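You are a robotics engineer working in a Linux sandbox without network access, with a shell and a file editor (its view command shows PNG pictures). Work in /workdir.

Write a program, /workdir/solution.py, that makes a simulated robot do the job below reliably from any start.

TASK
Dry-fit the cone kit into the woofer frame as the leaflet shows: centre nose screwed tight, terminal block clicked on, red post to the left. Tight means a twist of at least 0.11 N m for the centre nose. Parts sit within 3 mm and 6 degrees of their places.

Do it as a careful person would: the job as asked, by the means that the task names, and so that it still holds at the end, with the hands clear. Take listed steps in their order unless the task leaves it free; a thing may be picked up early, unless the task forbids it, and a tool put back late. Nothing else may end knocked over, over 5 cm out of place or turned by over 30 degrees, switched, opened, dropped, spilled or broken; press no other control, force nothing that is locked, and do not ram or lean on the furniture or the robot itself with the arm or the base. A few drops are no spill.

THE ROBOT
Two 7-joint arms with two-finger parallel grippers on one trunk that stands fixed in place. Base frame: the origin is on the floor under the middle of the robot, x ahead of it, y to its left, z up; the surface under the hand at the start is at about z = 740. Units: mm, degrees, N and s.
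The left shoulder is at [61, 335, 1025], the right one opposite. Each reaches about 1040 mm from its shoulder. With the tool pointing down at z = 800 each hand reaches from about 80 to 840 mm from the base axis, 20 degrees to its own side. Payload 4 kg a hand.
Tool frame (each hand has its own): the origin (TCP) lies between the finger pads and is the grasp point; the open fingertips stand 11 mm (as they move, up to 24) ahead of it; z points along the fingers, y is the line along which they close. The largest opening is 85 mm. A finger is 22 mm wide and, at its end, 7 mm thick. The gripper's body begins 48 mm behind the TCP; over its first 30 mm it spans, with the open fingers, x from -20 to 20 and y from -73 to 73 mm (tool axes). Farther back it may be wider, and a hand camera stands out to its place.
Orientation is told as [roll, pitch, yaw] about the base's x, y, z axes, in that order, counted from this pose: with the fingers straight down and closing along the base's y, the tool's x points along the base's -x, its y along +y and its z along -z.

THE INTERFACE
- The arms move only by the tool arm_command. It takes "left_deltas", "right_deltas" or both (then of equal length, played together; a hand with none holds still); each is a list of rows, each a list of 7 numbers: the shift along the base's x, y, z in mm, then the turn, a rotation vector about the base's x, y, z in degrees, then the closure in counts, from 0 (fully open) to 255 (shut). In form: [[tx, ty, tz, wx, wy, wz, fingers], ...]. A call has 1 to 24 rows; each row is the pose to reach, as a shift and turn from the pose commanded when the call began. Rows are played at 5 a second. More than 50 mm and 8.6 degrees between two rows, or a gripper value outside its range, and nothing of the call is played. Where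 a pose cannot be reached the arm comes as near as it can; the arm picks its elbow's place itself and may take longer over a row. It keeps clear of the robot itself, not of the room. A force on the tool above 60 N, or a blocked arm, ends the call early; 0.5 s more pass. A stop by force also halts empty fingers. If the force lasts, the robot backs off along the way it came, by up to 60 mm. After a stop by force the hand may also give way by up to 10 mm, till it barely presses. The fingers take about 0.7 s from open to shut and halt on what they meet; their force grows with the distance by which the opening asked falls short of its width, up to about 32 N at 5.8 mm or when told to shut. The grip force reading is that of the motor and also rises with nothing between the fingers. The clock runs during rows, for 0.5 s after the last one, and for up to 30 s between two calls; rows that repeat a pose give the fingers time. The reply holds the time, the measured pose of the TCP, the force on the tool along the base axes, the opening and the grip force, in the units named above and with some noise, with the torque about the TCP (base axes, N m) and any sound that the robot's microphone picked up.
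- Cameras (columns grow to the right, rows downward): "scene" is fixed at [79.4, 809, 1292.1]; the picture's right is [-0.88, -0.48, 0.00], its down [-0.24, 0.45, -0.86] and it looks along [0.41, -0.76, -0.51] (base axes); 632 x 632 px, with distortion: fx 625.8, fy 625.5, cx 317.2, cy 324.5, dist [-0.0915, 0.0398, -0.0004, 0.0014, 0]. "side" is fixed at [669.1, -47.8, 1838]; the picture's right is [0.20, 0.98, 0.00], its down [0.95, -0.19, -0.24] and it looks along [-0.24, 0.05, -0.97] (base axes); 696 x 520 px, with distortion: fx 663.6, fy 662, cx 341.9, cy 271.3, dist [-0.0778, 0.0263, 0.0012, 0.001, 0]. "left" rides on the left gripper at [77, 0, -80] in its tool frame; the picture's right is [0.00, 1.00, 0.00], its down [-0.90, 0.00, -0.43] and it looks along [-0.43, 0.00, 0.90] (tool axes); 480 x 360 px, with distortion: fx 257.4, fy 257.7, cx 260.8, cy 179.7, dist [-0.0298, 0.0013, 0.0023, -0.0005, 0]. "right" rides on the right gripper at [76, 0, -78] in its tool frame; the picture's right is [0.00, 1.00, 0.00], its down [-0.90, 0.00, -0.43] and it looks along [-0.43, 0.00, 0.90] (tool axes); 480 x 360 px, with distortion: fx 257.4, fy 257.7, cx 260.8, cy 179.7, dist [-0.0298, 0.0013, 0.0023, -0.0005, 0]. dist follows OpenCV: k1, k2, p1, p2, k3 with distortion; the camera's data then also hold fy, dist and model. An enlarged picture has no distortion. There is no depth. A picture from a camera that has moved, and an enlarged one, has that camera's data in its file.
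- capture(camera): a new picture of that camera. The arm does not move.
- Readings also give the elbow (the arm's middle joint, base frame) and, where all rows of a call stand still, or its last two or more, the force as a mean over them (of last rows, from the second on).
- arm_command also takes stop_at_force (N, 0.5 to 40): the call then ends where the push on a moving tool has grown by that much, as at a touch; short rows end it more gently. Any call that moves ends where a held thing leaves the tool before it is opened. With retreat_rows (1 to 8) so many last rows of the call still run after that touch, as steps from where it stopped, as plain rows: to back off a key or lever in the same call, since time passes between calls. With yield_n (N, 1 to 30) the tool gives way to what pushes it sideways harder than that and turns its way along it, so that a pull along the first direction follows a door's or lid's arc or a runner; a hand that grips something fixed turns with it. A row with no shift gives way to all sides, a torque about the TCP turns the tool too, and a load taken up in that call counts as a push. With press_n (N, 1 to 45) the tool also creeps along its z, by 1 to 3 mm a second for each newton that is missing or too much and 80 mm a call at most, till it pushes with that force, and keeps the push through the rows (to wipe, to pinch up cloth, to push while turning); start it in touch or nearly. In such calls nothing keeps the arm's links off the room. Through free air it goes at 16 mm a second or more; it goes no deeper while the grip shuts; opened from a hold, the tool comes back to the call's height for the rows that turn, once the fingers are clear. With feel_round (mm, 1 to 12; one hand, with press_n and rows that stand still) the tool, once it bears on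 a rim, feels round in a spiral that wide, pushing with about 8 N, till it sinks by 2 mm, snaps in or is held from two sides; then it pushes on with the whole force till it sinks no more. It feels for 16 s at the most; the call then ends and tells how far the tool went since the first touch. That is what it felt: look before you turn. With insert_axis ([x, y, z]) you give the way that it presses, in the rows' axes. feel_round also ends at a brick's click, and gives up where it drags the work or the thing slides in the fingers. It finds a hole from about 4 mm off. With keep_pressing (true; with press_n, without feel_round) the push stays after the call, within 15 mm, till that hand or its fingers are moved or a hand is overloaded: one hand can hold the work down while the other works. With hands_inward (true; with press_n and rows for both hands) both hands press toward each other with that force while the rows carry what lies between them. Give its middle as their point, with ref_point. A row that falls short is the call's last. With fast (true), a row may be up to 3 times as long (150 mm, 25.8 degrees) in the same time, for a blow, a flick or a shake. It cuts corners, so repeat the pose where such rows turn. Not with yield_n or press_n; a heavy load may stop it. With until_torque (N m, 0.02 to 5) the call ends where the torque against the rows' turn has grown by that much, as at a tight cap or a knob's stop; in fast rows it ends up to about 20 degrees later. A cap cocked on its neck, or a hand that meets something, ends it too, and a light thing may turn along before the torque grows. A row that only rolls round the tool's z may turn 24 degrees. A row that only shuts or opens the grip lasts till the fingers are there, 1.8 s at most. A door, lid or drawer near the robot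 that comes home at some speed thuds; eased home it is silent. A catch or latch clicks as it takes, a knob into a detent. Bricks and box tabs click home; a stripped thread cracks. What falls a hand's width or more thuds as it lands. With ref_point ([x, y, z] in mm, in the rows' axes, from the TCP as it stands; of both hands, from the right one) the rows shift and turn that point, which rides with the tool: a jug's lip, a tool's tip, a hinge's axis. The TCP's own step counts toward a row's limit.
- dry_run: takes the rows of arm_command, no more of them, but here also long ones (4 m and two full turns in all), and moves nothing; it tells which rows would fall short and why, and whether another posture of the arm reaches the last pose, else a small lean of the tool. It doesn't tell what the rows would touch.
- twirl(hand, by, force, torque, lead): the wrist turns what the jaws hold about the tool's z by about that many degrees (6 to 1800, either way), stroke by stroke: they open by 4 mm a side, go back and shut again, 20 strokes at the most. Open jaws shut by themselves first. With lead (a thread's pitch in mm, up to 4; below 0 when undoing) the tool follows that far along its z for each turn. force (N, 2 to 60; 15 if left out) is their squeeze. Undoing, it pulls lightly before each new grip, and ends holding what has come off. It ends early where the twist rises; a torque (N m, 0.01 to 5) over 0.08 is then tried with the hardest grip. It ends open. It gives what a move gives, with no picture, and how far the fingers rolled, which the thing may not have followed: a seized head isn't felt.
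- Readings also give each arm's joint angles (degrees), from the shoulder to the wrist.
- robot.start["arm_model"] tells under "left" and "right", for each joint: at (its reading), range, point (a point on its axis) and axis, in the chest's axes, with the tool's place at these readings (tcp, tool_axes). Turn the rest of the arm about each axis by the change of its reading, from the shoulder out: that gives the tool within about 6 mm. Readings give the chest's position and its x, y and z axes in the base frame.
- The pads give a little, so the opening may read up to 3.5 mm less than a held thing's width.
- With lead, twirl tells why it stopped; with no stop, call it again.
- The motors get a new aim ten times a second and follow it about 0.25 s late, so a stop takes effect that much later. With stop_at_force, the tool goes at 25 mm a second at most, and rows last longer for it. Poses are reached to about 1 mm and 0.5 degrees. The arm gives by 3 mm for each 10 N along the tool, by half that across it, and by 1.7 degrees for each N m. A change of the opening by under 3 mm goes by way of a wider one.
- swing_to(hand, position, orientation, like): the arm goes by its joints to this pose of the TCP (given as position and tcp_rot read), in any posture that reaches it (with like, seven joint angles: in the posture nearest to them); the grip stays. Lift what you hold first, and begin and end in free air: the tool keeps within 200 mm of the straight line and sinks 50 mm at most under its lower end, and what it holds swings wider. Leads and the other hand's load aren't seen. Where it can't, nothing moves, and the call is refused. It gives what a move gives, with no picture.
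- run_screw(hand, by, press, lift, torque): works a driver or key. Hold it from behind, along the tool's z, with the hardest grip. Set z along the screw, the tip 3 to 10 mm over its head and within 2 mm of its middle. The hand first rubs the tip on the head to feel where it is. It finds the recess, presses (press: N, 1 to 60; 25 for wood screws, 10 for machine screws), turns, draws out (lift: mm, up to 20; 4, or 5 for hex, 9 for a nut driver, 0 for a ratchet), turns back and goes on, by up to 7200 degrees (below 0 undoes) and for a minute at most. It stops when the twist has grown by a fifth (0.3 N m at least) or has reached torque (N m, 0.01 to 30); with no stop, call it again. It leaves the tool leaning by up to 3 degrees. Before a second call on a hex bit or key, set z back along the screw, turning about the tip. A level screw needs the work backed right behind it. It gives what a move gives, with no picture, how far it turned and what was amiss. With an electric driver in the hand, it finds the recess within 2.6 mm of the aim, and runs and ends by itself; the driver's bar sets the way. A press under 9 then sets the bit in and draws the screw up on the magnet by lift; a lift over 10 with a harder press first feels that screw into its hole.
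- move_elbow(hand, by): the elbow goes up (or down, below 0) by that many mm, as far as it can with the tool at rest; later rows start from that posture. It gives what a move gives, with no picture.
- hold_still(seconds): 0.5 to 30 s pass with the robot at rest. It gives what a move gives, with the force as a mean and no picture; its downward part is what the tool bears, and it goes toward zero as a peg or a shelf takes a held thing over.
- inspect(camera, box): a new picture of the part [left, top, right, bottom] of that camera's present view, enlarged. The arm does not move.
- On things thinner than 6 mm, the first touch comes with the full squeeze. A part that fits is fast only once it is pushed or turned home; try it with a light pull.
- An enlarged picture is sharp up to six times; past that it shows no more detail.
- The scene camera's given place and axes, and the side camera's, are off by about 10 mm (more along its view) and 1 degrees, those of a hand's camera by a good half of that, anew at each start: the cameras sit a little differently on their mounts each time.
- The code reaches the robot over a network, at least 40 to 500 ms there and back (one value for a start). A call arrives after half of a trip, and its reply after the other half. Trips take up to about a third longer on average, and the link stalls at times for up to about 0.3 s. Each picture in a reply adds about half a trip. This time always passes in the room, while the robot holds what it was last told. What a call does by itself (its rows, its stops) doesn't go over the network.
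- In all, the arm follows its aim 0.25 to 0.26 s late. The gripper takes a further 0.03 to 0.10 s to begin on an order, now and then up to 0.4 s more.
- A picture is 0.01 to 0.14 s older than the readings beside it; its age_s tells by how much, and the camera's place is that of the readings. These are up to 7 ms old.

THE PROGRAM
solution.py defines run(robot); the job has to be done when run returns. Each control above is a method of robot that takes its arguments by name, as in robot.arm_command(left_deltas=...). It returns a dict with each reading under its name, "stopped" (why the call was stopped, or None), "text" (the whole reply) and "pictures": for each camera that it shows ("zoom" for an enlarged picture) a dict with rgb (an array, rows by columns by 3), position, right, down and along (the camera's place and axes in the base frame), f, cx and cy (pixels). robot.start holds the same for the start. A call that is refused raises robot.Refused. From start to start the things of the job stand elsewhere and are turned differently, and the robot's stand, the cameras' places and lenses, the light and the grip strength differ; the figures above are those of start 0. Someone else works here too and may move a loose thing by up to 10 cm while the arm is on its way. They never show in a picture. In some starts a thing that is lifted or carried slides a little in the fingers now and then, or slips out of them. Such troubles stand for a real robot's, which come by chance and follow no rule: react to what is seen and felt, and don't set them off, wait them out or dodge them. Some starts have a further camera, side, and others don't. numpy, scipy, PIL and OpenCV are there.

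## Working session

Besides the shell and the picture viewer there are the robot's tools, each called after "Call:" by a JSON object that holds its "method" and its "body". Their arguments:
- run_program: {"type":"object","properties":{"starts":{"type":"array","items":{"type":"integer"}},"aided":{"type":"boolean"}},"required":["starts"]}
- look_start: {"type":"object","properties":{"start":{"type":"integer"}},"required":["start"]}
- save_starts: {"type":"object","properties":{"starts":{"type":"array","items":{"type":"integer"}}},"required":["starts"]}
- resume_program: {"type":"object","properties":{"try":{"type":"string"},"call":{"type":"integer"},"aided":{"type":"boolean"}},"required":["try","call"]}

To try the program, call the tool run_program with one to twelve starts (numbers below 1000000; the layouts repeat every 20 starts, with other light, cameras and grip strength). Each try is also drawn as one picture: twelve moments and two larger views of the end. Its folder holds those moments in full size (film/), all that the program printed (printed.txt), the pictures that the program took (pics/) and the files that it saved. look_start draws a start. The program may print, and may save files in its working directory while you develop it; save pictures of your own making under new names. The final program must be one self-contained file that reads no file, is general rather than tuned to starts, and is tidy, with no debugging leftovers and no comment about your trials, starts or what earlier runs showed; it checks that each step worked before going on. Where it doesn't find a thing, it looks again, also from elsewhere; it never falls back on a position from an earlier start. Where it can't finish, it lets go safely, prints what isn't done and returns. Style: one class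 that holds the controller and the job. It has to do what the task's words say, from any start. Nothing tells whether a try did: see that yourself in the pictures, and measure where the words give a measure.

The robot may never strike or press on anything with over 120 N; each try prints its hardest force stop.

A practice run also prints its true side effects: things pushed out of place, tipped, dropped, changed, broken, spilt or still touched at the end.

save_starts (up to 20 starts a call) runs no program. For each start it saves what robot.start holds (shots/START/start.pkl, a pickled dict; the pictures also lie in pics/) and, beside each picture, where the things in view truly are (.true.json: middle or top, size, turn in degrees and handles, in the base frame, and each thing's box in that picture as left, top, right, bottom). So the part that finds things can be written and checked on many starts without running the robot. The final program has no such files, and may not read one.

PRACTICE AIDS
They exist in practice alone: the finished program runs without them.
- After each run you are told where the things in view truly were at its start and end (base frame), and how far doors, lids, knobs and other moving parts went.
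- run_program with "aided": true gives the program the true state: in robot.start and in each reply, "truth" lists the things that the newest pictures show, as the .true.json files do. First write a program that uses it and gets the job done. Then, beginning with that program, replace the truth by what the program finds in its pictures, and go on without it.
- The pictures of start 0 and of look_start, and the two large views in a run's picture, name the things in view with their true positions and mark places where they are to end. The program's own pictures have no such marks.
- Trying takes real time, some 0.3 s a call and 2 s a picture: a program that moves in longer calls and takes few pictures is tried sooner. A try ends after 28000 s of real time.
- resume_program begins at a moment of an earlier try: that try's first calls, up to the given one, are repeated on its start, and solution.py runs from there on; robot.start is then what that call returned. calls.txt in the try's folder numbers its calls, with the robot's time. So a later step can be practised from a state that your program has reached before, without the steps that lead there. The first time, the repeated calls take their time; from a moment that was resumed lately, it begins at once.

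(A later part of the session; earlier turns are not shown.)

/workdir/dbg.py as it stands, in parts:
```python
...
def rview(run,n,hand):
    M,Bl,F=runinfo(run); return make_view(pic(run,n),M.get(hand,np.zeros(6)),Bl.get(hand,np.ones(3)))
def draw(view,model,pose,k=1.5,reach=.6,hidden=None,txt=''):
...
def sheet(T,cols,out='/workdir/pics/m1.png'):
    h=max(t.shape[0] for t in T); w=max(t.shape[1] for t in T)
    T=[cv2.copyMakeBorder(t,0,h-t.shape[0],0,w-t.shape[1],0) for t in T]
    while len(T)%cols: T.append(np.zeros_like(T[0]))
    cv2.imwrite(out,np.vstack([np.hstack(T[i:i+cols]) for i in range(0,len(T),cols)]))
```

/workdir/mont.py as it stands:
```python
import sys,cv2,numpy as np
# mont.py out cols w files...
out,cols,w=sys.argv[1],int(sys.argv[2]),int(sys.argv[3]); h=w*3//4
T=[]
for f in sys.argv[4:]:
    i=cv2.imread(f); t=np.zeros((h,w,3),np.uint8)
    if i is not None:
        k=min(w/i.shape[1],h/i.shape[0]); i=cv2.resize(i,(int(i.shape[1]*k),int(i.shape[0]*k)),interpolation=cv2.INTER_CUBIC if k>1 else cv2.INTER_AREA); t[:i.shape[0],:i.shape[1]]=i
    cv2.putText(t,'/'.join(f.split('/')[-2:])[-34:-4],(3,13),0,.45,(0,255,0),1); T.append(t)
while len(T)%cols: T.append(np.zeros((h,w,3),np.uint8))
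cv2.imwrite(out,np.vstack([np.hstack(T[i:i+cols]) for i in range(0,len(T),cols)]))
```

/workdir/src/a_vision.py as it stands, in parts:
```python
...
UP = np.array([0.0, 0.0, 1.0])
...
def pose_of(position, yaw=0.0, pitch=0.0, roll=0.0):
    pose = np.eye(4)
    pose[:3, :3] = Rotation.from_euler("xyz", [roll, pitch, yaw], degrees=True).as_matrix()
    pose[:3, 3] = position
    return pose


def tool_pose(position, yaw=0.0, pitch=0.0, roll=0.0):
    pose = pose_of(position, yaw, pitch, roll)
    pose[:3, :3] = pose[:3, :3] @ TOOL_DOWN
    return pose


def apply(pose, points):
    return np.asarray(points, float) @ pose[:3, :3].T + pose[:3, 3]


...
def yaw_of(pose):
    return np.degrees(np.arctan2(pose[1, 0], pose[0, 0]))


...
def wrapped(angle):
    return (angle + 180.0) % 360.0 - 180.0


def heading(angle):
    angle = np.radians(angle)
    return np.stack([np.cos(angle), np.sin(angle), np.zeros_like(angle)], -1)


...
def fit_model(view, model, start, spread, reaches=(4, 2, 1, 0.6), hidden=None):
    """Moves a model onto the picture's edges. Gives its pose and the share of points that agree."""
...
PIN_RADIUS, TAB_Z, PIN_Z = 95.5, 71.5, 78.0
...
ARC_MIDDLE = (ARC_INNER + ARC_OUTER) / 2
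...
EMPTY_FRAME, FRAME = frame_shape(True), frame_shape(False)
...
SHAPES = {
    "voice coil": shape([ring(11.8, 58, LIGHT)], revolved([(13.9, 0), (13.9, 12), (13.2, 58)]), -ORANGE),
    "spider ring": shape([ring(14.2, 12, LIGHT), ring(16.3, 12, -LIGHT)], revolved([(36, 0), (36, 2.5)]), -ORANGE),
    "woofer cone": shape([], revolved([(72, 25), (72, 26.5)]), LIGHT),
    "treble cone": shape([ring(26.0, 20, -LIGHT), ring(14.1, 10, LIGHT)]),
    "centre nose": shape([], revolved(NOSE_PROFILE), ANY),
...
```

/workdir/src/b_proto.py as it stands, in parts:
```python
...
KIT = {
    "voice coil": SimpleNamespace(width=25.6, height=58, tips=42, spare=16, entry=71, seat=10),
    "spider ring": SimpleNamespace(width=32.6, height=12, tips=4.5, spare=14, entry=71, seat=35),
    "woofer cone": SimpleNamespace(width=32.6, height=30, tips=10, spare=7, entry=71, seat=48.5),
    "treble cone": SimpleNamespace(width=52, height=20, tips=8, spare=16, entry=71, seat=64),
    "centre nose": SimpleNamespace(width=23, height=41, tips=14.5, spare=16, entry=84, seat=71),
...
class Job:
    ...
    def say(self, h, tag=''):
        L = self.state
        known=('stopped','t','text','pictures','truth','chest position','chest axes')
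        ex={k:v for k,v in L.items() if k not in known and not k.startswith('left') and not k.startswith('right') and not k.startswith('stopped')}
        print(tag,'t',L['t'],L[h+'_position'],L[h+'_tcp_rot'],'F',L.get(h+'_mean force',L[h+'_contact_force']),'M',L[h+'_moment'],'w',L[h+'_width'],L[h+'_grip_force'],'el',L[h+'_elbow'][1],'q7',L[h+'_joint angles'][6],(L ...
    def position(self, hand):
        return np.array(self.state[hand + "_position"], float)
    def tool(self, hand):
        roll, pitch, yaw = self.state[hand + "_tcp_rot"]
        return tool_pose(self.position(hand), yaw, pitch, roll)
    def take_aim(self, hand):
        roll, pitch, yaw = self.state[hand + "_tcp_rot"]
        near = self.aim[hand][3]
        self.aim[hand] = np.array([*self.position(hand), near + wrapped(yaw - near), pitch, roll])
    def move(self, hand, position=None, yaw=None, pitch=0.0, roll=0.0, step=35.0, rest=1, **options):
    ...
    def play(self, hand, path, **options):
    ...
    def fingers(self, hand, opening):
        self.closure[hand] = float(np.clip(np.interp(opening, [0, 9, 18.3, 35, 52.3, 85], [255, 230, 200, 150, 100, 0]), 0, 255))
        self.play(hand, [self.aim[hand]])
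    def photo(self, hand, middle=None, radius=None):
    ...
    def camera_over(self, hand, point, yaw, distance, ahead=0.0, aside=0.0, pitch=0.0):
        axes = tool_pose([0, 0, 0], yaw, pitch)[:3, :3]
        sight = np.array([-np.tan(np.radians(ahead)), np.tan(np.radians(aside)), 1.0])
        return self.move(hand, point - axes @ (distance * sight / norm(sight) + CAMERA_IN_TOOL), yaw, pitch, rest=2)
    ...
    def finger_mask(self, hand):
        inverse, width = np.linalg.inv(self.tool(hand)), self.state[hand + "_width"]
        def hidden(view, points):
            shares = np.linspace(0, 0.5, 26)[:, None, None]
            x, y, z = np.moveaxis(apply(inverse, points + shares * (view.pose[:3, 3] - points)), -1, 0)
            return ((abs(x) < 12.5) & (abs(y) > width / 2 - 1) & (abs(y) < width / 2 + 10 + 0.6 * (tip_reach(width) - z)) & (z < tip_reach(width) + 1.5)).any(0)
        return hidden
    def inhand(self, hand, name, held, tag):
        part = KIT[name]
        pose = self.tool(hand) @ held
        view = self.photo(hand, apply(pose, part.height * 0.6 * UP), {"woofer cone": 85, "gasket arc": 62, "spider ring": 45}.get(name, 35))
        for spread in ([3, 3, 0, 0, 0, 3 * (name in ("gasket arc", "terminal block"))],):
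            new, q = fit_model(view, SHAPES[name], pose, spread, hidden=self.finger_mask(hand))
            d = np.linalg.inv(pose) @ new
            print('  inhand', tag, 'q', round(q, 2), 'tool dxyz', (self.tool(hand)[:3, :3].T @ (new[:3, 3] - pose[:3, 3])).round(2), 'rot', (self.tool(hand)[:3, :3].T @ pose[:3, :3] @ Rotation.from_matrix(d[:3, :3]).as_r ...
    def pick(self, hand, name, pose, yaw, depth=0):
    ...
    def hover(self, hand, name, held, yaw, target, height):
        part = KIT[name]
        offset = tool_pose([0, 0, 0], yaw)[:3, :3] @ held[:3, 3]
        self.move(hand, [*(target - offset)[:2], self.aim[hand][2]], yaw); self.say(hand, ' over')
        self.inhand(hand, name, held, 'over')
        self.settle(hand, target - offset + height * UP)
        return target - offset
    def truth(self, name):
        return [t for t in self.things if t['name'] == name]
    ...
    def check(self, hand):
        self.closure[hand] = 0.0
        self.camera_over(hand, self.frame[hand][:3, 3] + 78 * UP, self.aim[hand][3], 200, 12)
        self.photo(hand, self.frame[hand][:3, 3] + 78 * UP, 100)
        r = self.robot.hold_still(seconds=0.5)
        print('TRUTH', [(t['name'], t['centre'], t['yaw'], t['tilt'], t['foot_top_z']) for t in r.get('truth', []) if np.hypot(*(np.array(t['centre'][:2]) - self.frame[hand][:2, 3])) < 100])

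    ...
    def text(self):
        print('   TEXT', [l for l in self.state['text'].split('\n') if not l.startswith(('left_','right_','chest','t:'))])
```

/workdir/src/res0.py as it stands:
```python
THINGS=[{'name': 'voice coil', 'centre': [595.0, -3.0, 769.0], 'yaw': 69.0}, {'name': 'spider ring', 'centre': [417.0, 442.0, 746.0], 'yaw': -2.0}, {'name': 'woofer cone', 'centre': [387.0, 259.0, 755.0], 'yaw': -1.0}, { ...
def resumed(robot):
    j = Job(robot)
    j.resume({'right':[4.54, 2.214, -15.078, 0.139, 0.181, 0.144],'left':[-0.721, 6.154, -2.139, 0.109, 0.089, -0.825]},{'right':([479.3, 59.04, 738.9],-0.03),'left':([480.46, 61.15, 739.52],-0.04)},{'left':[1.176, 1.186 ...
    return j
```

View /workdir/runs/009_start0/film.png

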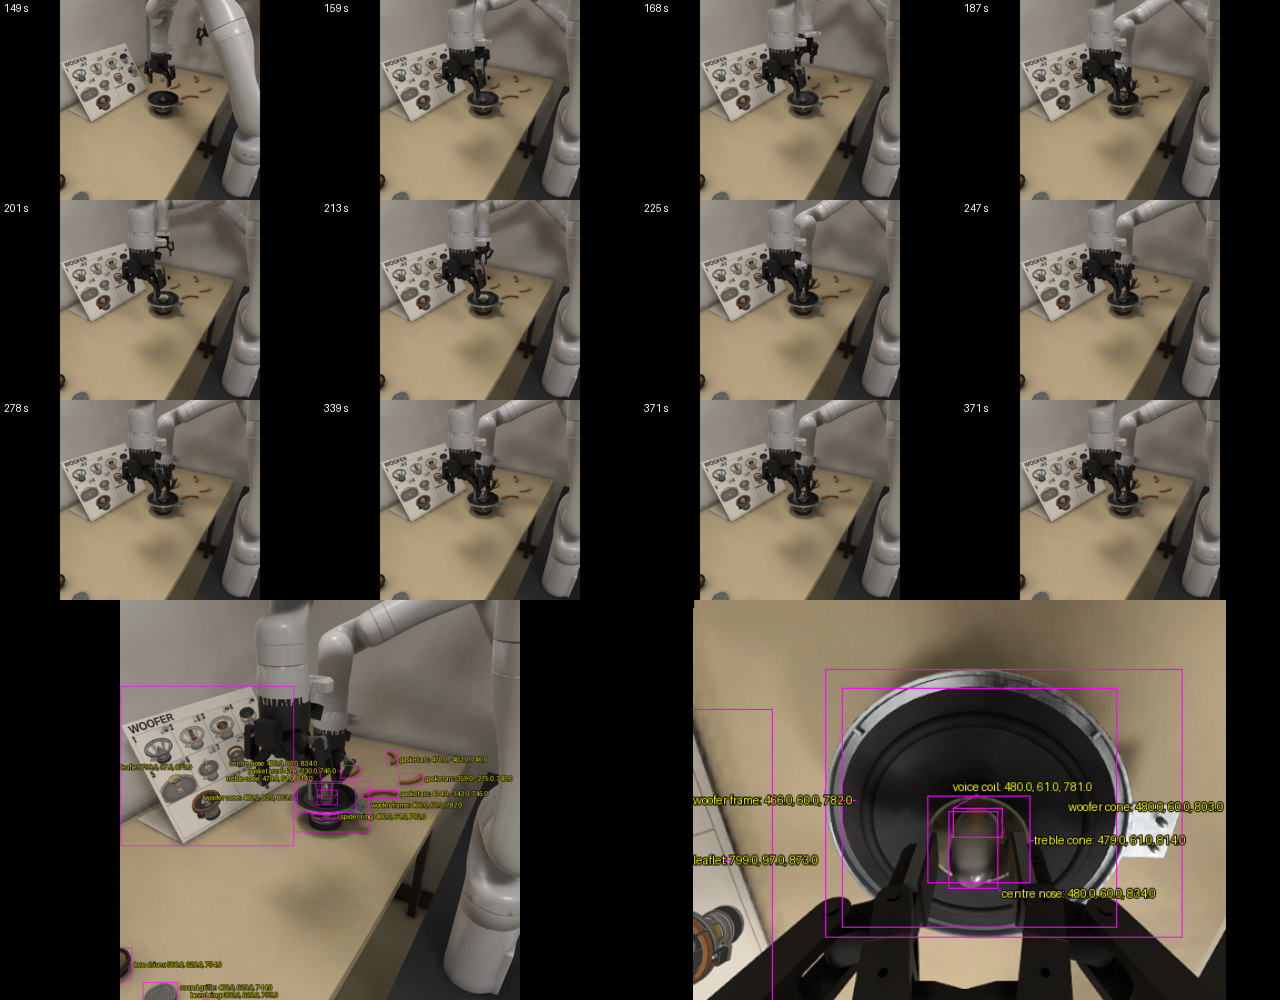

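```bash
cd /workdir; cat > src/r1.py <<'EOF'
def tr(j,names):
    r=j.robot.capture(camera='scene')
    print('  TRUTH',[(t['name'][:6],t['centre'],t['yaw'],t['tilt'],t['foot_top_z']) for t in r.get('truth',[]) if t['name'] in names and np.hypot(t['centre'][0]-480,t['centre'][1]-60)<130])
def run(robot):
    j = resumed(robot); h='right'
    j.aim[h][3]=-270; j.closure[h]=150
    j.move(h,[479.5,60,851.5],-270,rest=2); j.say(h,'level')
    j.state=robot.twirl(hand=h,by=1440,force=20,torque=0.16,lead=1.0); j.take_aim(h); j.say(h,' twirl'); j.text(); print(j.aim[h])
    q7=j.state[h+'_joint angles'][6]; j.aim[h][3]=q7-130+wrapped(j.aim[h][3]-(q7-130))
    tr(j,('centre nose','woofer frame'))
    j.closure[h]=150
    j.move(h,[*j.aim[h][:2],920]); 
    name='gasket arc'; part=KIT[name]; part.width=12.2
    for t,slot in zip(j.truth(name)[:2],(180,0)):
        yaw=t['yaw']+90
        p=np.array([*t['centre'][:2],740])+8.5*heading(np.array(yaw))
        g=-45-(-45-(yaw+90))%180
        held=j.pick(h,name,pose_of(p,yaw),g)
        rel=yaw_of(tool_pose([0,0,0],0)@held)
        ty=-10-(-10-(slot-rel))%360
        print('tool yaw',ty)
        base=j.hover(h,name,held,ty,j.frame[h][:3,3]+ARC_MIDDLE*heading(np.array(slot)),part.entry+4)
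        j.move(h,j.aim[h][:3]-10*UP,step=2,stop_at_force=2); j.say(h,' arc touch'); print('  foot',(j.position(h)-base).round(2))
        j.state=robot.hold_still(seconds=0.5); j.say(h,' still'); print('  foot',(j.position(h)-base).round(2))
        j.inhand(h,name,held,'touch')
        j.fingers(h,part.width+7)
        j.move(h,[*j.aim[h][:2],900],step=20)
        j.check(h)
EOF
cat src/a_vision.py src/b_proto.py src/res0.py src/r1.py > solution.py
```

```text
(no output)
```

Call:
{"method": "resume_program", "body": {"try": "009_start0", "call": 172, "aided": true}}

```text
start 0: the program ran to its end; ended at 488 s after 55 calls; force stops 0; side effects: none; picture: runs/010_start0/film.png
truly, at the start (base frame, mm): voice coil middle [595.0, -3.0, 769.0], turned 69.0 degrees; spider ring middle [417.0, 442.0, 746.0], turned -2.0 degrees; woofer cone middle [387.0, 259.0, 755.0], turned -1.0 degrees; treble cone middle [548.0, -85.0, 750.0], turned 114.0 degrees; gasket arc middle [414.0, -143.0, 745.0], turned -142.0 degrees; gasket arc middle [470.0, -402.0, 745.0], turned 118.0 degrees; gasket arc middle [543.0, -230.0, 745.0], turned 81.0 degrees; gasket arc middle [359.0, -275.0, 745.0], turned 64.0 degrees; centre nose middle [660.0, -270.0, 760.0], turned 178.0 degrees; terminal block middle [642.0, -324.0, 750.0], turned -57.0 degrees; woofer frame middle [466.0, 60.0, 782.0], turned -90.0 degrees; leaflet middle [799.0, 97.0, 873.0], turned -95.0 degrees
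truly, at the end (base frame, mm): voice coil middle [479.0, 59.0, 781.0], turned 114.0 degrees; spider ring middle [479.0, 60.0, 782.0], turned -5.0 degrees; woofer cone middle [479.0, 59.0, 803.0], turned -3.0 degrees; treble cone middle [478.0, 59.0, 814.0], turned 52.0 degrees; gasket arc middle [417.0, 58.0, 823.0], turned 93.0 degrees; gasket arc middle [542.0, 57.0, 820.0], turned -92.0 degrees; gasket arc middle [543.0, -230.0, 745.0], turned 81.0 degrees; gasket arc middle [359.0, -275.0, 745.0], turned 64.0 degrees; centre nose middle [479.0, 59.0, 833.0], turned 147.0 degrees; terminal block middle [642.0, -324.0, 750.0], turned -57.0 degrees; woofer frame middle [466.0, 60.0, 782.0], turned -93.0 degrees; leaflet middle [799.0, 97.0, 873.0], turned -95.0 degrees; bezel ring middle [360.0, 620.0, 755.0], turned -90.0 degrees; round grille middle [460.0, 620.0, 744.0], turned -90.0 degrees; torn driver middle [560.0, 620.0, 754.0], turned -90.0 degrees; driver middle [440.0, 720.0, 754.0], turned -90.0 degrees
 much as was asked; the  
  foot [ 0.16  0.47 78.6 ]
 still t 443.3 [409.5, 60.2, 845.7] [0.0, 0.1, 91.2] F [-0.09, -0.1, 0.32] M [0.02, 0.0, -0.01] w 13.0 24.4 el -85.8 q7 -122.5  
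  foot [6.00e-02 4.70e-01 7.87e+01]
  inhand touch q 0.94 tool dxyz [ 2.24  1.08 -0.01] rot [-0.  -0.  -2.5]
TRUTH [('voice coil', [479.0, 59.0, 781.0], 114.0, 0, [752.0, 810.0]), ('spider ring', [479.0, 60.0, 782.0], -5.0, 0, [776.0, 788.0]), ('woofer cone', [479.0, 59.0, 803.0], -3.0, 0, [788.0, 818.0]), ('treble cone', [478.0, 59.0, 814.0], 52.0, 0, [804.0, 824.0]), ('gasket arc', [417.0, 58.0, 823.0], 93.0, 0, [818.0, 828.0]), ('centre nose', [479.0, 59.0, 833.0], 147.0, 0, [812.0, 853.0]), ('woofer frame', [466.0, 60.0, 782.0], -93.0, 0, [740.0, 824.0])]
gasket arc seen [ 462.33 -407.11  738.9 ] -152.6 from [ 462.5 -406.   738.9] -152.0 q 0.95
  last look [ 0.71 -0.85  0.  ] 0.6 q 0.92
 shut t 466.8 [463.2, -407.5, 766.8] [0.1, -0.1, -62.8] F [-0.12, 0.14, 0.07] M [-0.02, 0.0, -0.02] w 13.0 25.4 el -436.9 q7 107.9  
  held [-0.3 -0.4 27.9]
  inhand table q 0.9 tool dxyz [-0.07 -1.28 -0.  ] rot [ 0.  -0.   1.5]
 lifted t 469.4 [463.3, -406.5, 893.7] [0.1, -0.1, -62.8] F [-0.2, -0.6, -0.3] M [0.04, -0.01, 0.0] w 13.0 24.9 el -426.7 q7 114.4  
tool yaw -270.82921880532
 over t 476.7 [549.4, 58.4, 892.3] [0.2, 0.0, 89.2] F [-0.4, 0.6, -0.4] M [0.0, -0.02, 0.01] w 13.0 25.1 el -84.8 q7 -117.8  
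  inhand over q 0.94 tool dxyz [ 1.59  0.16 -0.  ] rot [ 0.  -0.   1.7]
  settled [ 0.45 -0.06 -1.  ] 0
 arc touch t 480.5 [549.6, 58.3, 842.6] [0.2, 0.0, 89.2] F [-0.1, -0.4, 0.1] M [-0.01, 0.01, 0.03] w 13.0 24.6 el -75.0 q7 -116.7 stopped in row 5 (right hand): the force on the tool changed by as much as was asked; the  
  foot [ 0.45 -0.44 75.8 ]
 still t 481.6 [549.7, 58.4, 842.6] [0.2, 0.0, 89.2] F [0.19, 0.16, 0.11] M [0.02, -0.04, -0.01] w 13.0 25.8 el -75.0 q7 -116.7  
  foot [ 0.55 -0.34 75.8 ]
  inhand touch q 0.76 tool dxyz [ 1.24  0.03 -0.  ] rot [ 0.  -0.   1.8]
TRUTH [('voice coil', [479.0, 59.0, 781.0], 114.0, 0, [752.0, 810.0]), ('spider ring', [479.0, 60.0, 782.0], -5.0, 0, [776.0, 788.0]), ('woofer cone', [479.0, 59.0, 803.0], -3.0, 0, [788.0, 818.0]), ('treble cone', [478.0, 59.0, 814.0], 52.0, 0, [804.0, 824.0]), ('gasket arc', [417.0, 58.0, 823.0], 93.0, 0, [818.0, 828.0]), ('gasket arc', [542.0, 57.0, 820.0], -92.0, 0, [815.0, 825.0]), ('centre nose', [479.0, 59.0, 833.0], 147.0, 0, [812.0, 853.0]), ('woofer frame', [466.0, 60.0, 782.0], -93.0, 0, [740.0, 824.0])]
```

```bash
cd /workdir; head -24 runs/010_start0/printed.txt | cut -c1-500; ls runs/010_start0/pics | tail -32 | grep png
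```

```text
BALANCE left [1.176, 1.186, 1.143]
MOUNT left [-0.721, 6.154, -2.139, 0.109, 0.089, -0.825] FRAME [480.46, 61.15, 739.52] -0.04
BALANCE right [1.575, 1.509, 1.362]
MOUNT right [4.54, 2.214, -15.078, 0.139, 0.181, 0.144] FRAME [479.3, 59.04, 738.9] -0.03
level t 375.2 [480.6, 60.1, 850.5] [-0.2, 0.1, 89.0] F [0.01, 0.05, 0.15] M [-0.01, -0.04, -0.02] w 34.5 0.1 el -78.4 q7 -120.0  
 twirl t 413.6 [479.0, 60.1, 849.8] [0.4, 0.3, 154.2] F [0.05, -0.13, -0.05] M [0.0, -0.01, 0.01] w 34.5 0.1 el -111.7 q7 -64.6 the twist at the wrist rose to the torque asked for {'fingers rolled': 346.0, 'strokes': 4}
   TEXT ['fingers rolled: 346.0', 'strokes: 4', 'stopped: the twist at the wrist rose to the torque asked for']
[ 4.790e+02  6.010e+01  8.498e+02 -2.058e+02  3.000e-01  4.000e-01]
  TRUTH [('centre', [479.0, 59.0, 833.0], 147.0, 0, [812.0, 853.0]), ('woofer', [466.0, 60.0, 782.0], -93.0, 0, [740.0, 824.0])]
gasket arc seen [ 418.2  -151.46  738.9 ] -51.7 from [ 419.2 -149.7  738.9] -52.0 q 0.76
  last look [-0.5  -0.31  0.  ] -0.7 q 0.9
 shut t 428.8 [417.7, -152.8, 767.0] [-0.1, -0.1, -141.5] F [-0.26, -0.03, 0.43] M [-0.03, 0.01, 0.01] w 13.0 24.3 el -235.7 q7 6.4  
  held [ 0.69 -0.76 28.1 ]
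  inhand table q 0.96 tool dxyz [ 0.06  1.5  -0.  ] rot [-0.  -0.  -2.5]
 lifted t 431.4 [417.5, -151.4, 893.5] [-0.1, 0.0, -141.5] F [-1.4, -0.1, 0.2] M [-0.01, 0.03, 0.0] w 13.0 24.5 el -275.7 q7 8.4  
tool yaw -269.0979323422159
 over t 435.9 [409.4, 59.3, 892.6] [0.0, 0.1, 91.2] F [-0.3, 0.4, -0.4] M [-0.04, 0.03, -0.02] w 13.0 24.0 el -101.3 q7 -123.8  
  inhand over q 0.85 tool dxyz [ 2.32  1.26 -0.01] rot [-0.  -0.  -2.4]
  settled [ 0.04 -0.37  0.3 ] 3
 arc touch t 442.2 [409.6, 60.2, 845.6] [-0.1, 0.0, 91.2] F [0.1, -0.2, 0.5] M [0.04, -0.02, -0.02] w 13.0 24.6 el -85.8 q7 -122.4 stopped in row 3 (right hand): the force on the tool changed by as much as was asked; the  
  foot [ 0.16  0.47 78.6 ]
 still t 443.3 [409.5, 60.2, 845.7] [0.0, 0.1, 91.2] F [-0.09, -0.1, 0.32] M [0.02, 0.0, -0.01] w 13.0 24.4 el -85.8 q7 -122.5  
  foot [6.00e-02 4.70e-01 7.87e+01]
  inhand touch q 0.94 tool dxyz [ 2.24  1.08 -0.01] rot [-0.  -0.  -2.5]
210_zoom.png
211_left.png
212_right.png
216_scene.png
220_zoom.png
224_zoom.png
227_zoom.png
231_zoom.png
238_zoom.png
242_zoom.png
247_zoom.png
252_zoom.png
255_zoom.png
259_zoom.png
263_zoom.png
268_zoom.png
```

```bash
cd /workdir; P=runs/010_start0/pics; python mont.py pics/m1.png 3 480 $P/224_zoom.png $P/231_zoom.png $P/238_zoom.png $P/242_zoom.png $P/263_zoom.png $P/268_zoom.png
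```

```text
(no output)
```

View /workdir/pics/m1.png

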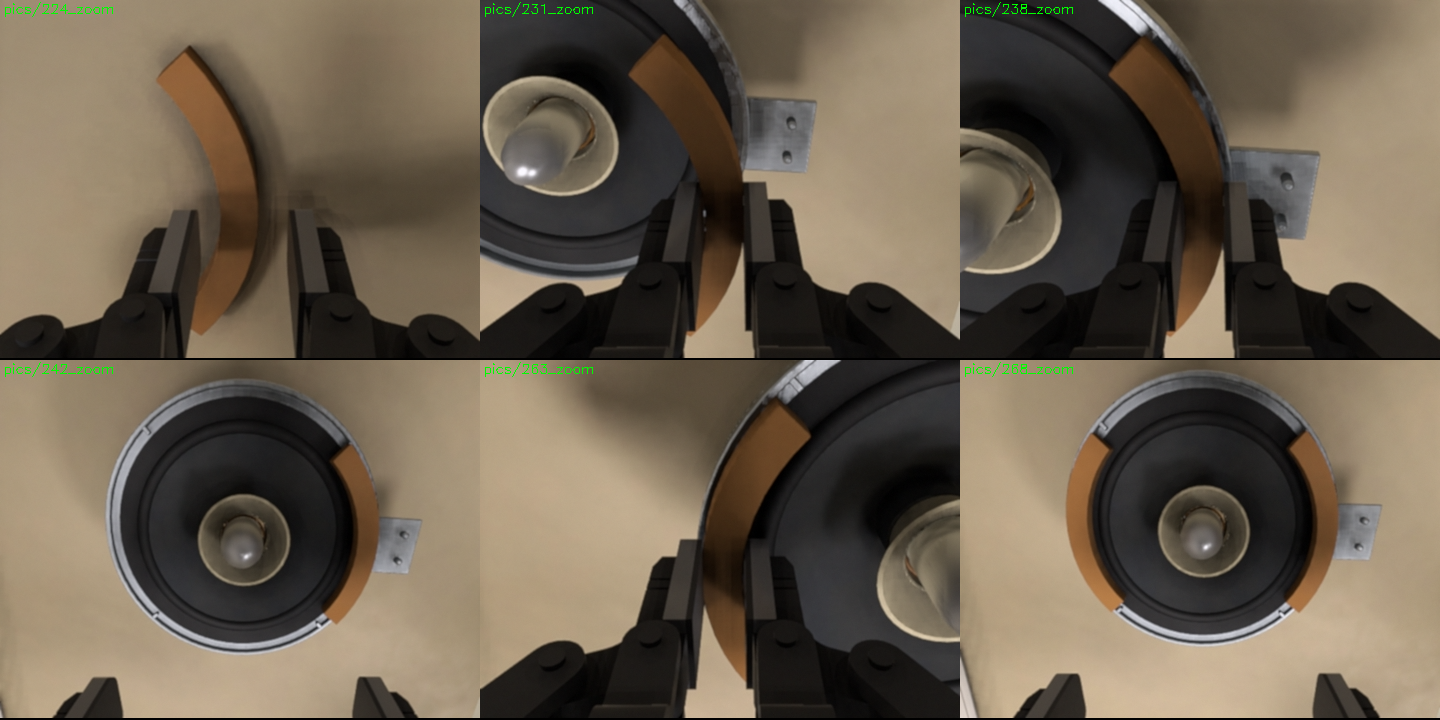

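```bash
cd /workdir; tail -2 runs/010_start0/calls.txt; cat > src/r1.py <<'EOF'
def tr(j,names):
    r=j.robot.capture(camera='scene')
    print('  TRUTH',[(t['name'][:6],t['centre'],t['yaw'],t['tilt'],t['foot_top_z']) for t in r.get('truth',[]) if t['name'] in names and np.hypot(t['centre'][0]-480,t['centre'][1]-60)<130])
def run(robot):
    j = resumed(robot); h='right'
    j.aim[h][3]=-270; j.closure[h]=0
    F=j.frame[h]
    j.camera_over(h,F[:3,3]+78*UP,-200,220,12)
    v=j.photo(h,F[:3,3]+78*UP,115)
    F,q=fit_model(v,FRAME,F,[3,3,0,0,0,5]); print('frame',F[:3,3].round(2),yaw_of(F),q); j.frame[h]=F
    name='terminal block'; part=KIT[name]
    held=j.pick(h,name,pose_of([642,-324,740],33),-147)
    pose=j.tool(h)@held
    v=j.photo(h,apply(pose,12*UP),35); new,q=fit_model(v,SHAPES[name],pose,[3,3,0,0,0,3],hidden=j.finger_mask(h)); held=np.linalg.inv(j.tool(h))@new
    rel=yaw_of(tool_pose([0,0,0],0)@held)
    ty=-10-(-10-(yaw_of(F)-rel))%360
    print('tool yaw',ty,q,held[:3,3])
    base=j.hover(h,name,held,ty,apply(F,[-PIN_RADIUS,0,0]),part.entry+4)
    j.inhand(h,name,held,'hover')
    j.photo(h,apply(F,[-60,0,78]),100)
    j.move(h,j.aim[h][:3]-14*UP,step=2,stop_at_force=2); j.say(h,' touch'); print('  foot',(j.position(h)-base).round(2)); j.text()
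    tr(j,(name,'woofer frame'))
    j.play(h,[j.aim[h]]*3,press_n=4,feel_round=2); j.say(h,' felt'); j.text(); print('  foot',(j.position(h)-base).round(2))
    tr(j,(name,'woofer frame'))
    for f in (4,7,10,14):
        j.play(h,[j.aim[h]]*6,press_n=f); j.say(h,' press %d'%f); j.text(); print('  foot',(j.position(h)-base).round(2))
        tr(j,(name,'woofer frame'))
        if j.position(h)[2]-base[2]<69.5 or 'click' in j.state['text']: break
    j.inhand(h,name,held,'end')
EOF
cat src/a_vision.py src/b_proto.py src/res0.py src/r1.py > solution.py
```

```text
226 486.9 s inspect
227 488.0 s hold_still
```

Call:
{"method": "resume_program", "body": {"try": "010_start0", "call": 227, "aided": true}}

```text
start 0: the program ran to its end; ended at 532 s after 36 calls; force stops 0; side effects: wf terminal is still touched; picture: runs/011_start0/film.png
truly, at the start (base frame, mm): voice coil middle [595.0, -3.0, 769.0], turned 69.0 degrees; spider ring middle [417.0, 442.0, 746.0], turned -2.0 degrees; woofer cone middle [387.0, 259.0, 755.0], turned -1.0 degrees; treble cone middle [548.0, -85.0, 750.0], turned 114.0 degrees; gasket arc middle [414.0, -143.0, 745.0], turned -142.0 degrees; gasket arc middle [470.0, -402.0, 745.0], turned 118.0 degrees; gasket arc middle [543.0, -230.0, 745.0], turned 81.0 degrees; gasket arc middle [359.0, -275.0, 745.0], turned 64.0 degrees; centre nose middle [660.0, -270.0, 760.0], turned 178.0 degrees; terminal block middle [642.0, -324.0, 750.0], turned -57.0 degrees; woofer frame middle [466.0, 60.0, 782.0], turned -90.0 degrees; leaflet middle [799.0, 97.0, 873.0], turned -95.0 degrees
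truly, at the end (base frame, mm): voice coil middle [479.0, 59.0, 781.0], turned 114.0 degrees; spider ring middle [479.0, 59.0, 782.0], turned -6.0 degrees; woofer cone middle [479.0, 59.0, 803.0], turned -3.0 degrees; treble cone middle [478.0, 59.0, 814.0], turned 52.0 degrees; gasket arc middle [417.0, 58.0, 823.0], turned 93.0 degrees; gasket arc middle [542.0, 57.0, 820.0], turned -92.0 degrees; gasket arc middle [543.0, -230.0, 745.0], turned 81.0 degrees; gasket arc middle [359.0, -275.0, 745.0], turned 64.0 degrees; centre nose middle [479.0, 59.0, 833.0], turned 147.0 degrees; terminal block middle [383.0, 64.0, 822.0], turned -93.0 degrees; woofer frame middle [466.0, 60.0, 782.0], turned -93.0 degrees; bezel ring middle [360.0, 620.0, 755.0], turned -90.0 degrees; round grille middle [460.0, 620.0, 744.0], turned -90.0 degrees; torn driver middle [560.0, 620.0, 754.0], turned -90.0 degrees; leaflet middle [799.0, 97.0, 873.0], turned -95.0 degrees; driver middle [440.0, 720.0, 754.0], turned -90.0 degrees
50.0 stopped in row 3 (right hand): it sank and bears again, or is held from two sides; the com {'the right tool went since the first touch': [-3.3, 0.2, -5.7], 'heard': 'snap'}
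   TEXT ["right joints allow a turn about the tool's z of: [170.0, -280.0]", 'the right tool went since the first touch: [-3.3, 0.2, -5.7]', 'heard: snap', 'stopped in row 3 (right hand): it sank and bears again, or is held from two sides; the commanded pose is now the measured one']
  foot [-3.01  0.5  71.21]
  TRUTH [('termin', [383.0, 63.0, 822.0], -93.0, 0, [811.0, 832.0]), ('woofer', [466.0, 60.0, 782.0], -93.0, 0, [740.0, 824.0])]
NOTE ['t: 526.2', "right joints allow a turn about the tool's z of: [170.0, -280.0]"]
 press 4 t 526.2 [382.1, 63.4, 837.2] [0.1, 0.3, 177.1] F [-0.09, -0.2, 3.72] M [0.0, 0.04, -0.01] w 31.9 31.2 el -115.9 q7 -50.0  
   TEXT ["right joints allow a turn about the tool's z of: [170.0, -280.0]"]
  foot [-3.01  0.6  71.21]
  TRUTH [('termin', [383.0, 63.0, 822.0], -93.0, 0, [811.0, 832.0]), ('woofer', [466.0, 60.0, 782.0], -93.0, 0, [740.0, 824.0])]
NOTE ['t: 528.1', "right joints allow a turn about the tool's z of: [170.0, -280.0]"]
 press 7 t 528.1 [382.1, 63.4, 837.2] [0.1, 0.4, 177.1] F [-0.74, -1.16, 6.51] M [-0.07, 0.0, 0.01] w 31.9 31.2 el -115.9 q7 -50.0  
   TEXT ["right joints allow a turn about the tool's z of: [170.0, -280.0]"]
  foot [-3.01  0.6  71.21]
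  TRUTH [('termin', [383.0, 63.0, 822.0], -93.0, 0, [811.0, 832.0]), ('woofer', [466.0, 60.0, 782.0], -93.0, 0, [740.0, 824.0])]
NOTE ['t: 530.0', "right joints allow a turn about the tool's z of: [170.0, -280.0]"]
 press 10 t 530.0 [382.1, 63.5, 837.2] [0.1, 0.4, 177.1] F [-1.28, -2.23, 9.39] M [-0.08, 0.07, -0.04] w 31.9 31.0 el -115.9 q7 -50.0  
   TEXT ["right joints allow a turn about the tool's z of: [170.0, -280.0]"]
  foot [-3.01  0.7  71.21]
  TRUTH [('termin', [383.0, 63.0, 822.0], -93.0, 0, [811.0, 832.0]), ('woofer', [466.0, 60.0, 782.0], -93.0, 0, [740.0, 824.0])]
NOTE ['t: 531.9', "right joints allow a turn about the tool's z of: [170.0, -280.0]"]
 press 14 t 531.9 [381.9, 63.7, 837.1] [0.1, 0.5, 177.0] F [-2.2, -2.93, 13.33] M [-0.13, -0.02, -0.1] w 31.9 30.7 el -113.7 q7 -50.2  
   TEXT ["right joints allow a turn about the tool's z of: [170.0, -280.0]"]
  foot [-3.21  0.9  71.11]
  TRUTH [('termin', [383.0, 64.0, 822.0], -93.0, 0, [811.0, 832.0]), ('woofer', [466.0, 60.0, 782.0], -93.0, 0, [740.0, 824.0])]
  inhand end q 0.58 tool dxyz [0.45 0.56 0.  ] rot [-0.  -0.   0.1]
```

```bash
cd /workdir; cat runs/011_start0/printed.txt | cut -c1-420; ls runs/011_start0/pics | tail -32 | grep png
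```

```text
BALANCE left [1.176, 1.186, 1.143]
MOUNT left [-0.721, 6.154, -2.139, 0.109, 0.089, -0.825] FRAME [480.46, 61.15, 739.52] -0.04
BALANCE right [1.575, 1.509, 1.362]
MOUNT right [4.54, 2.214, -15.078, 0.139, 0.181, 0.144] FRAME [479.3, 59.04, 738.9] -0.03
frame [478.82  57.97 738.9 ] -2.4279721051783514 0.7671232876712328
terminal block seen [ 641.67 -325.57  738.9 ] 32.8 from [ 642.  -324.   738.9] 33.0 q 1.0
  last look [-0.2  -0.36  0.  ] -0.3 q 0.72
 shut t 506.6 [642.2, -325.9, 766.0] [0.1, 0.3, -147.5] F [0.13, -0.12, 0.1] M [-0.01, 0.0, 0.02] w 31.9 30.5 el -338.2 q7 32.0  
  held [-0.78 -0.42 27.1 ]
  inhand table q 0.51 tool dxyz [-0.95  1.14 -0.  ] rot [-0.  -0.   0.4]
 lifted t 509.1 [640.3, -325.7, 891.5] [0.1, 0.0, -147.5] F [-0.4, -0.2, -0.3] M [-0.01, 0.0, 0.0] w 31.9 31.5 el -333.5 q7 31.7  
tool yaw -182.66052256089588 0.5 [-1.66480508  0.86290872 27.0924729 ]
 over t 513.4 [384.9, 62.1, 892.1] [-0.2, -0.1, 177.1] F [0.3, 1.0, 1.2] M [0.0, 0.01, 0.01] w 31.9 31.0 el -138.3 q7 -49.7  
  inhand over q 0.54 tool dxyz [0.47 0.54 0.  ] rot [-0.  -0.   0.4]
  settled [-0.29 -0.2   0.49] 2
  inhand hover q 0.53 tool dxyz [0.28 0.71 0.  ] rot [-0.  -0.   0.3]
 touch t 519.2 [385.6, 62.8, 842.9] [0.2, 0.2, 177.1] F [0.1, -0.5, 0.7] M [-0.01, -0.01, 0.0] w 31.9 31.1 el -117.5 q7 -49.7 stopped in row 4 (right hand): the force on the tool changed by as much as was asked; the  
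  foot [ 0.49 -0.   76.91]
   TEXT ["right joints allow a turn about the tool's z of: [170.0, -270.0]", "stopped in row 4 (right hand): the force on the tool changed by as much as was asked; the commanded pose now lies on the row's line, as far along as the tool got"]
  TRUTH [('termin', [387.0, 63.0, 827.0], -93.0, 0, [817.0, 838.0]), ('woofer', [466.0, 60.0, 782.0], -93.0, 0, [740.0, 824.0])]
 felt t 524.4 [382.1, 63.3, 837.2] [0.1, 0.3, 177.1] F [0.13, -0.09, 3.22] M [0.02, -0.03, 0.0] w 31.9 30.9 el -115.9 q7 -50.0 stopped in row 3 (right hand): it sank and bears again, or is held from two sides; the com {'the right tool went since the first touch': [-3.3, 0.2, -5.7], 'heard': 'snap'}
   TEXT ["right joints allow a turn about the tool's z of: [170.0, -280.0]", 'the right tool went since the first touch: [-3.3, 0.2, -5.7]', 'heard: snap', 'stopped in row 3 (right hand): it sank and bears again, or is held from two sides; the commanded pose is now the measured one']
  foot [-3.01  0.5  71.21]
  TRUTH [('termin', [383.0, 63.0, 822.0], -93.0, 0, [811.0, 832.0]), ('woofer', [466.0, 60.0, 782.0], -93.0, 0, [740.0, 824.0])]
NOTE ['t: 526.2', "right joints allow a turn about the tool's z of: [170.0, -280.0]"]
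 press 4 t 526.2 [382.1, 63.4, 837.2] [0.1, 0.3, 177.1] F [-0.09, -0.2, 3.72] M [0.0, 0.04, -0.01] w 31.9 31.2 el -115.9 q7 -50.0  
   TEXT ["right joints allow a turn about the tool's z of: [170.0, -280.0]"]
  foot [-3.01  0.6  71.21]
  TRUTH [('termin', [383.0, 63.0, 822.0], -93.0, 0, [811.0, 832.0]), ('woofer', [466.0, 60.0, 782.0], -93.0, 0, [740.0, 824.0])]
NOTE ['t: 528.1', "right joints allow a turn about the tool's z of: [170.0, -280.0]"]
 press 7 t 528.1 [382.1, 63.4, 837.2] [0.1, 0.4, 177.1] F [-0.74, -1.16, 6.51] M [-0.07, 0.0, 0.01] w 31.9 31.2 el -115.9 q7 -50.0  
   TEXT ["right joints allow a turn about the tool's z of: [170.0, -280.0]"]
  foot [-3.01  0.6  71.21]
  TRUTH [('termin', [383.0, 63.0, 822.0], -93.0, 0, [811.0, 832.0]), ('woofer', [466.0, 60.0, 782.0], -93.0, 0, [740.0, 824.0])]
NOTE ['t: 530.0', "right joints allow a turn about the tool's z of: [170.0, -280.0]"]
 press 10 t 530.0 [382.1, 63.5, 837.2] [0.1, 0.4, 177.1] F [-1.28, -2.23, 9.39] M [-0.08, 0.07, -0.04] w 31.9 31.0 el -115.9 q7 -50.0  
   TEXT ["right joints allow a turn about the tool's z of: [170.0, -280.0]"]
  foot [-3.01  0.7  71.21]
  TRUTH [('termin', [383.0, 63.0, 822.0], -93.0, 0, [811.0, 832.0]), ('woofer', [466.0, 60.0, 782.0], -93.0, 0, [740.0, 824.0])]
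NOTE ['t: 531.9', "right joints allow a turn about the tool's z of: [170.0, -280.0]"]
 press 14 t 531.9 [381.9, 63.7, 837.1] [0.1, 0.5, 177.0] F [-2.2, -2.93, 13.33] M [-0.13, -0.02, -0.1] w 31.9 30.7 el -113.7 q7 -50.2  
   TEXT ["right joints allow a turn about the tool's z of: [170.0, -280.0]"]
  foot [-3.21  0.9  71.11]
  TRUTH [('termin', [383.0, 64.0, 822.0], -93.0, 0, [811.0, 832.0]), ('woofer', [466.0, 60.0, 782.0], -93.0, 0, [740.0, 824.0])]
  inhand end q 0.58 tool dxyz [0.45 0.56 0.  ] rot [-0.  -0.   0.1]
273_right.png
275_zoom.png
278_zoom.png
282_zoom.png
285_zoom.png
287_zoom.png
290_zoom.png
294_zoom.png
295_zoom.png
297_scene.png
299_scene.png
301_scene.png
303_scene.png
305_scene.png
307_scene.png
308_zoom.png
```

```bash
cd /workdir; cat > o3.py <<'EOF'
exec(open('dbg.py').read())
R='011_start0'; T=[]
P=pose_of([641.67,-325.57,738.9],32.8)
for n in (278,282,285):
    v=rview(R,n,'right'); p,q=fit_model(v,SHAPES['terminal block'],P,[3,3,0,0,0,3]); T.append(draw(v,SHAPES['terminal block'],P,txt=f'{n} {q:.2f} {(p[:3,3]-P[:3,3]).round(1)}'))
for n in (294,295,275):
    v=rview(R,n,'right'); F=pose_of([478.82,57.97,738.9],-2.43); T.append(draw(v,FRAME,F,txt=str(n)))
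sheet(T,3)
EOF
python o3.py
```

```text
(no output)
```

View /workdir/pics/m1.png

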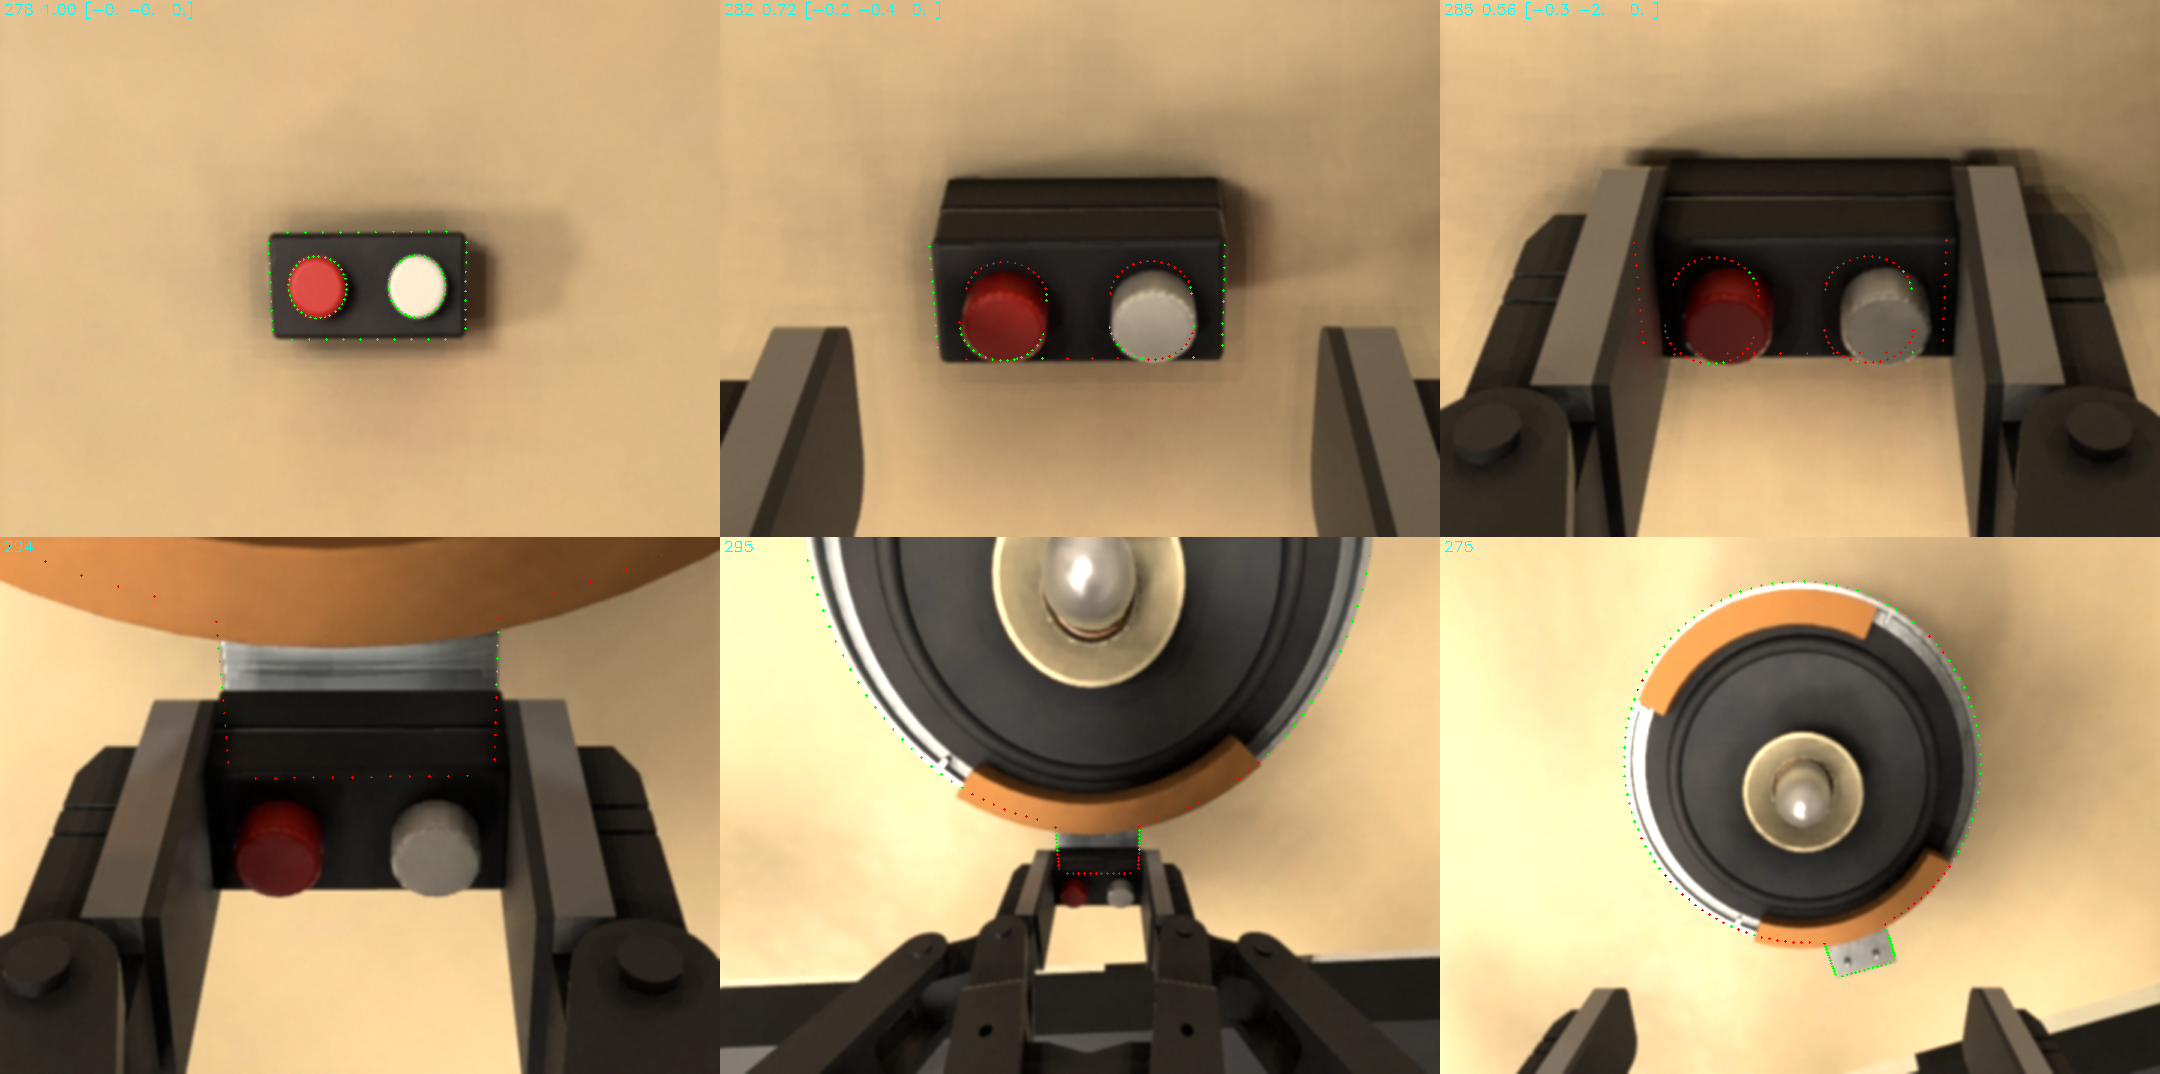

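```bash
cd /workdir; tail -1 runs/011_start0/calls.txt; cat > src/r1.py <<'EOF'
def tr(j,names):
    r=j.robot.capture(camera='scene')
    print('  TRUTH',[(t['name'][:6],t['centre'],t['yaw'],t['tilt'],t['foot_top_z']) for t in r.get('truth',[]) if t['name'] in names and np.hypot(t['centre'][0]-480,t['centre'][1]-60)<130])
def run(robot):
    j = resumed(robot); h='right'
    j.aim[h][3]=-183; j.closure[h]=200
    j.move(h,j.aim[h][:3]+3*UP,step=1,rest=3); j.say(h,'pull')
    tr(j,('terminal block',))
    j.move(h,j.aim[h][:3]-3*UP,step=1,rest=2); j.say(h,'back')
    j.fingers(h,42)
    j.move(h,[*j.aim[h][:2],910],step=20)
    F=pose_of([478.82,57.97,738.9],-2.43)
    j.move(h,[*F[:2,3],910],-90); j.move(h,[*F[:2,3],850],step=10,rest=2); j.fingers(h,0); j.say(h,'grip')
    def M():
        m=[]
        for i in range(12):
            j.play(h,[j.aim[h]]); m.append(j.state[h+'_moment'][2])
        return round(float(np.mean(m)),3), round(float(np.std(m)),3)
    print(M())
    y=j.aim[h][3]
    for d in (1,2,3,5,7):
        j.move(h,yaw=y-d,rest=0); print(d,M(),j.state[h+'_tcp_rot'])
    tr(j,('woofer frame','centre nose'))
    out=[]
    for i in range(6):
        j.move(h,yaw=j.aim[h][3]-3,until_torque=0.12+0.04*i,rest=0); print(0.12+0.04*i,j.state[h+'_tcp_rot'],j.state[h+'_moment'],j.state['stopped'])
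    tr(j,('woofer frame','centre nose'))
EOF
cat src/a_vision.py src/b_proto.py src/res0.py src/r1.py > solution.py
```

```text
263 532.1 s inspect
```

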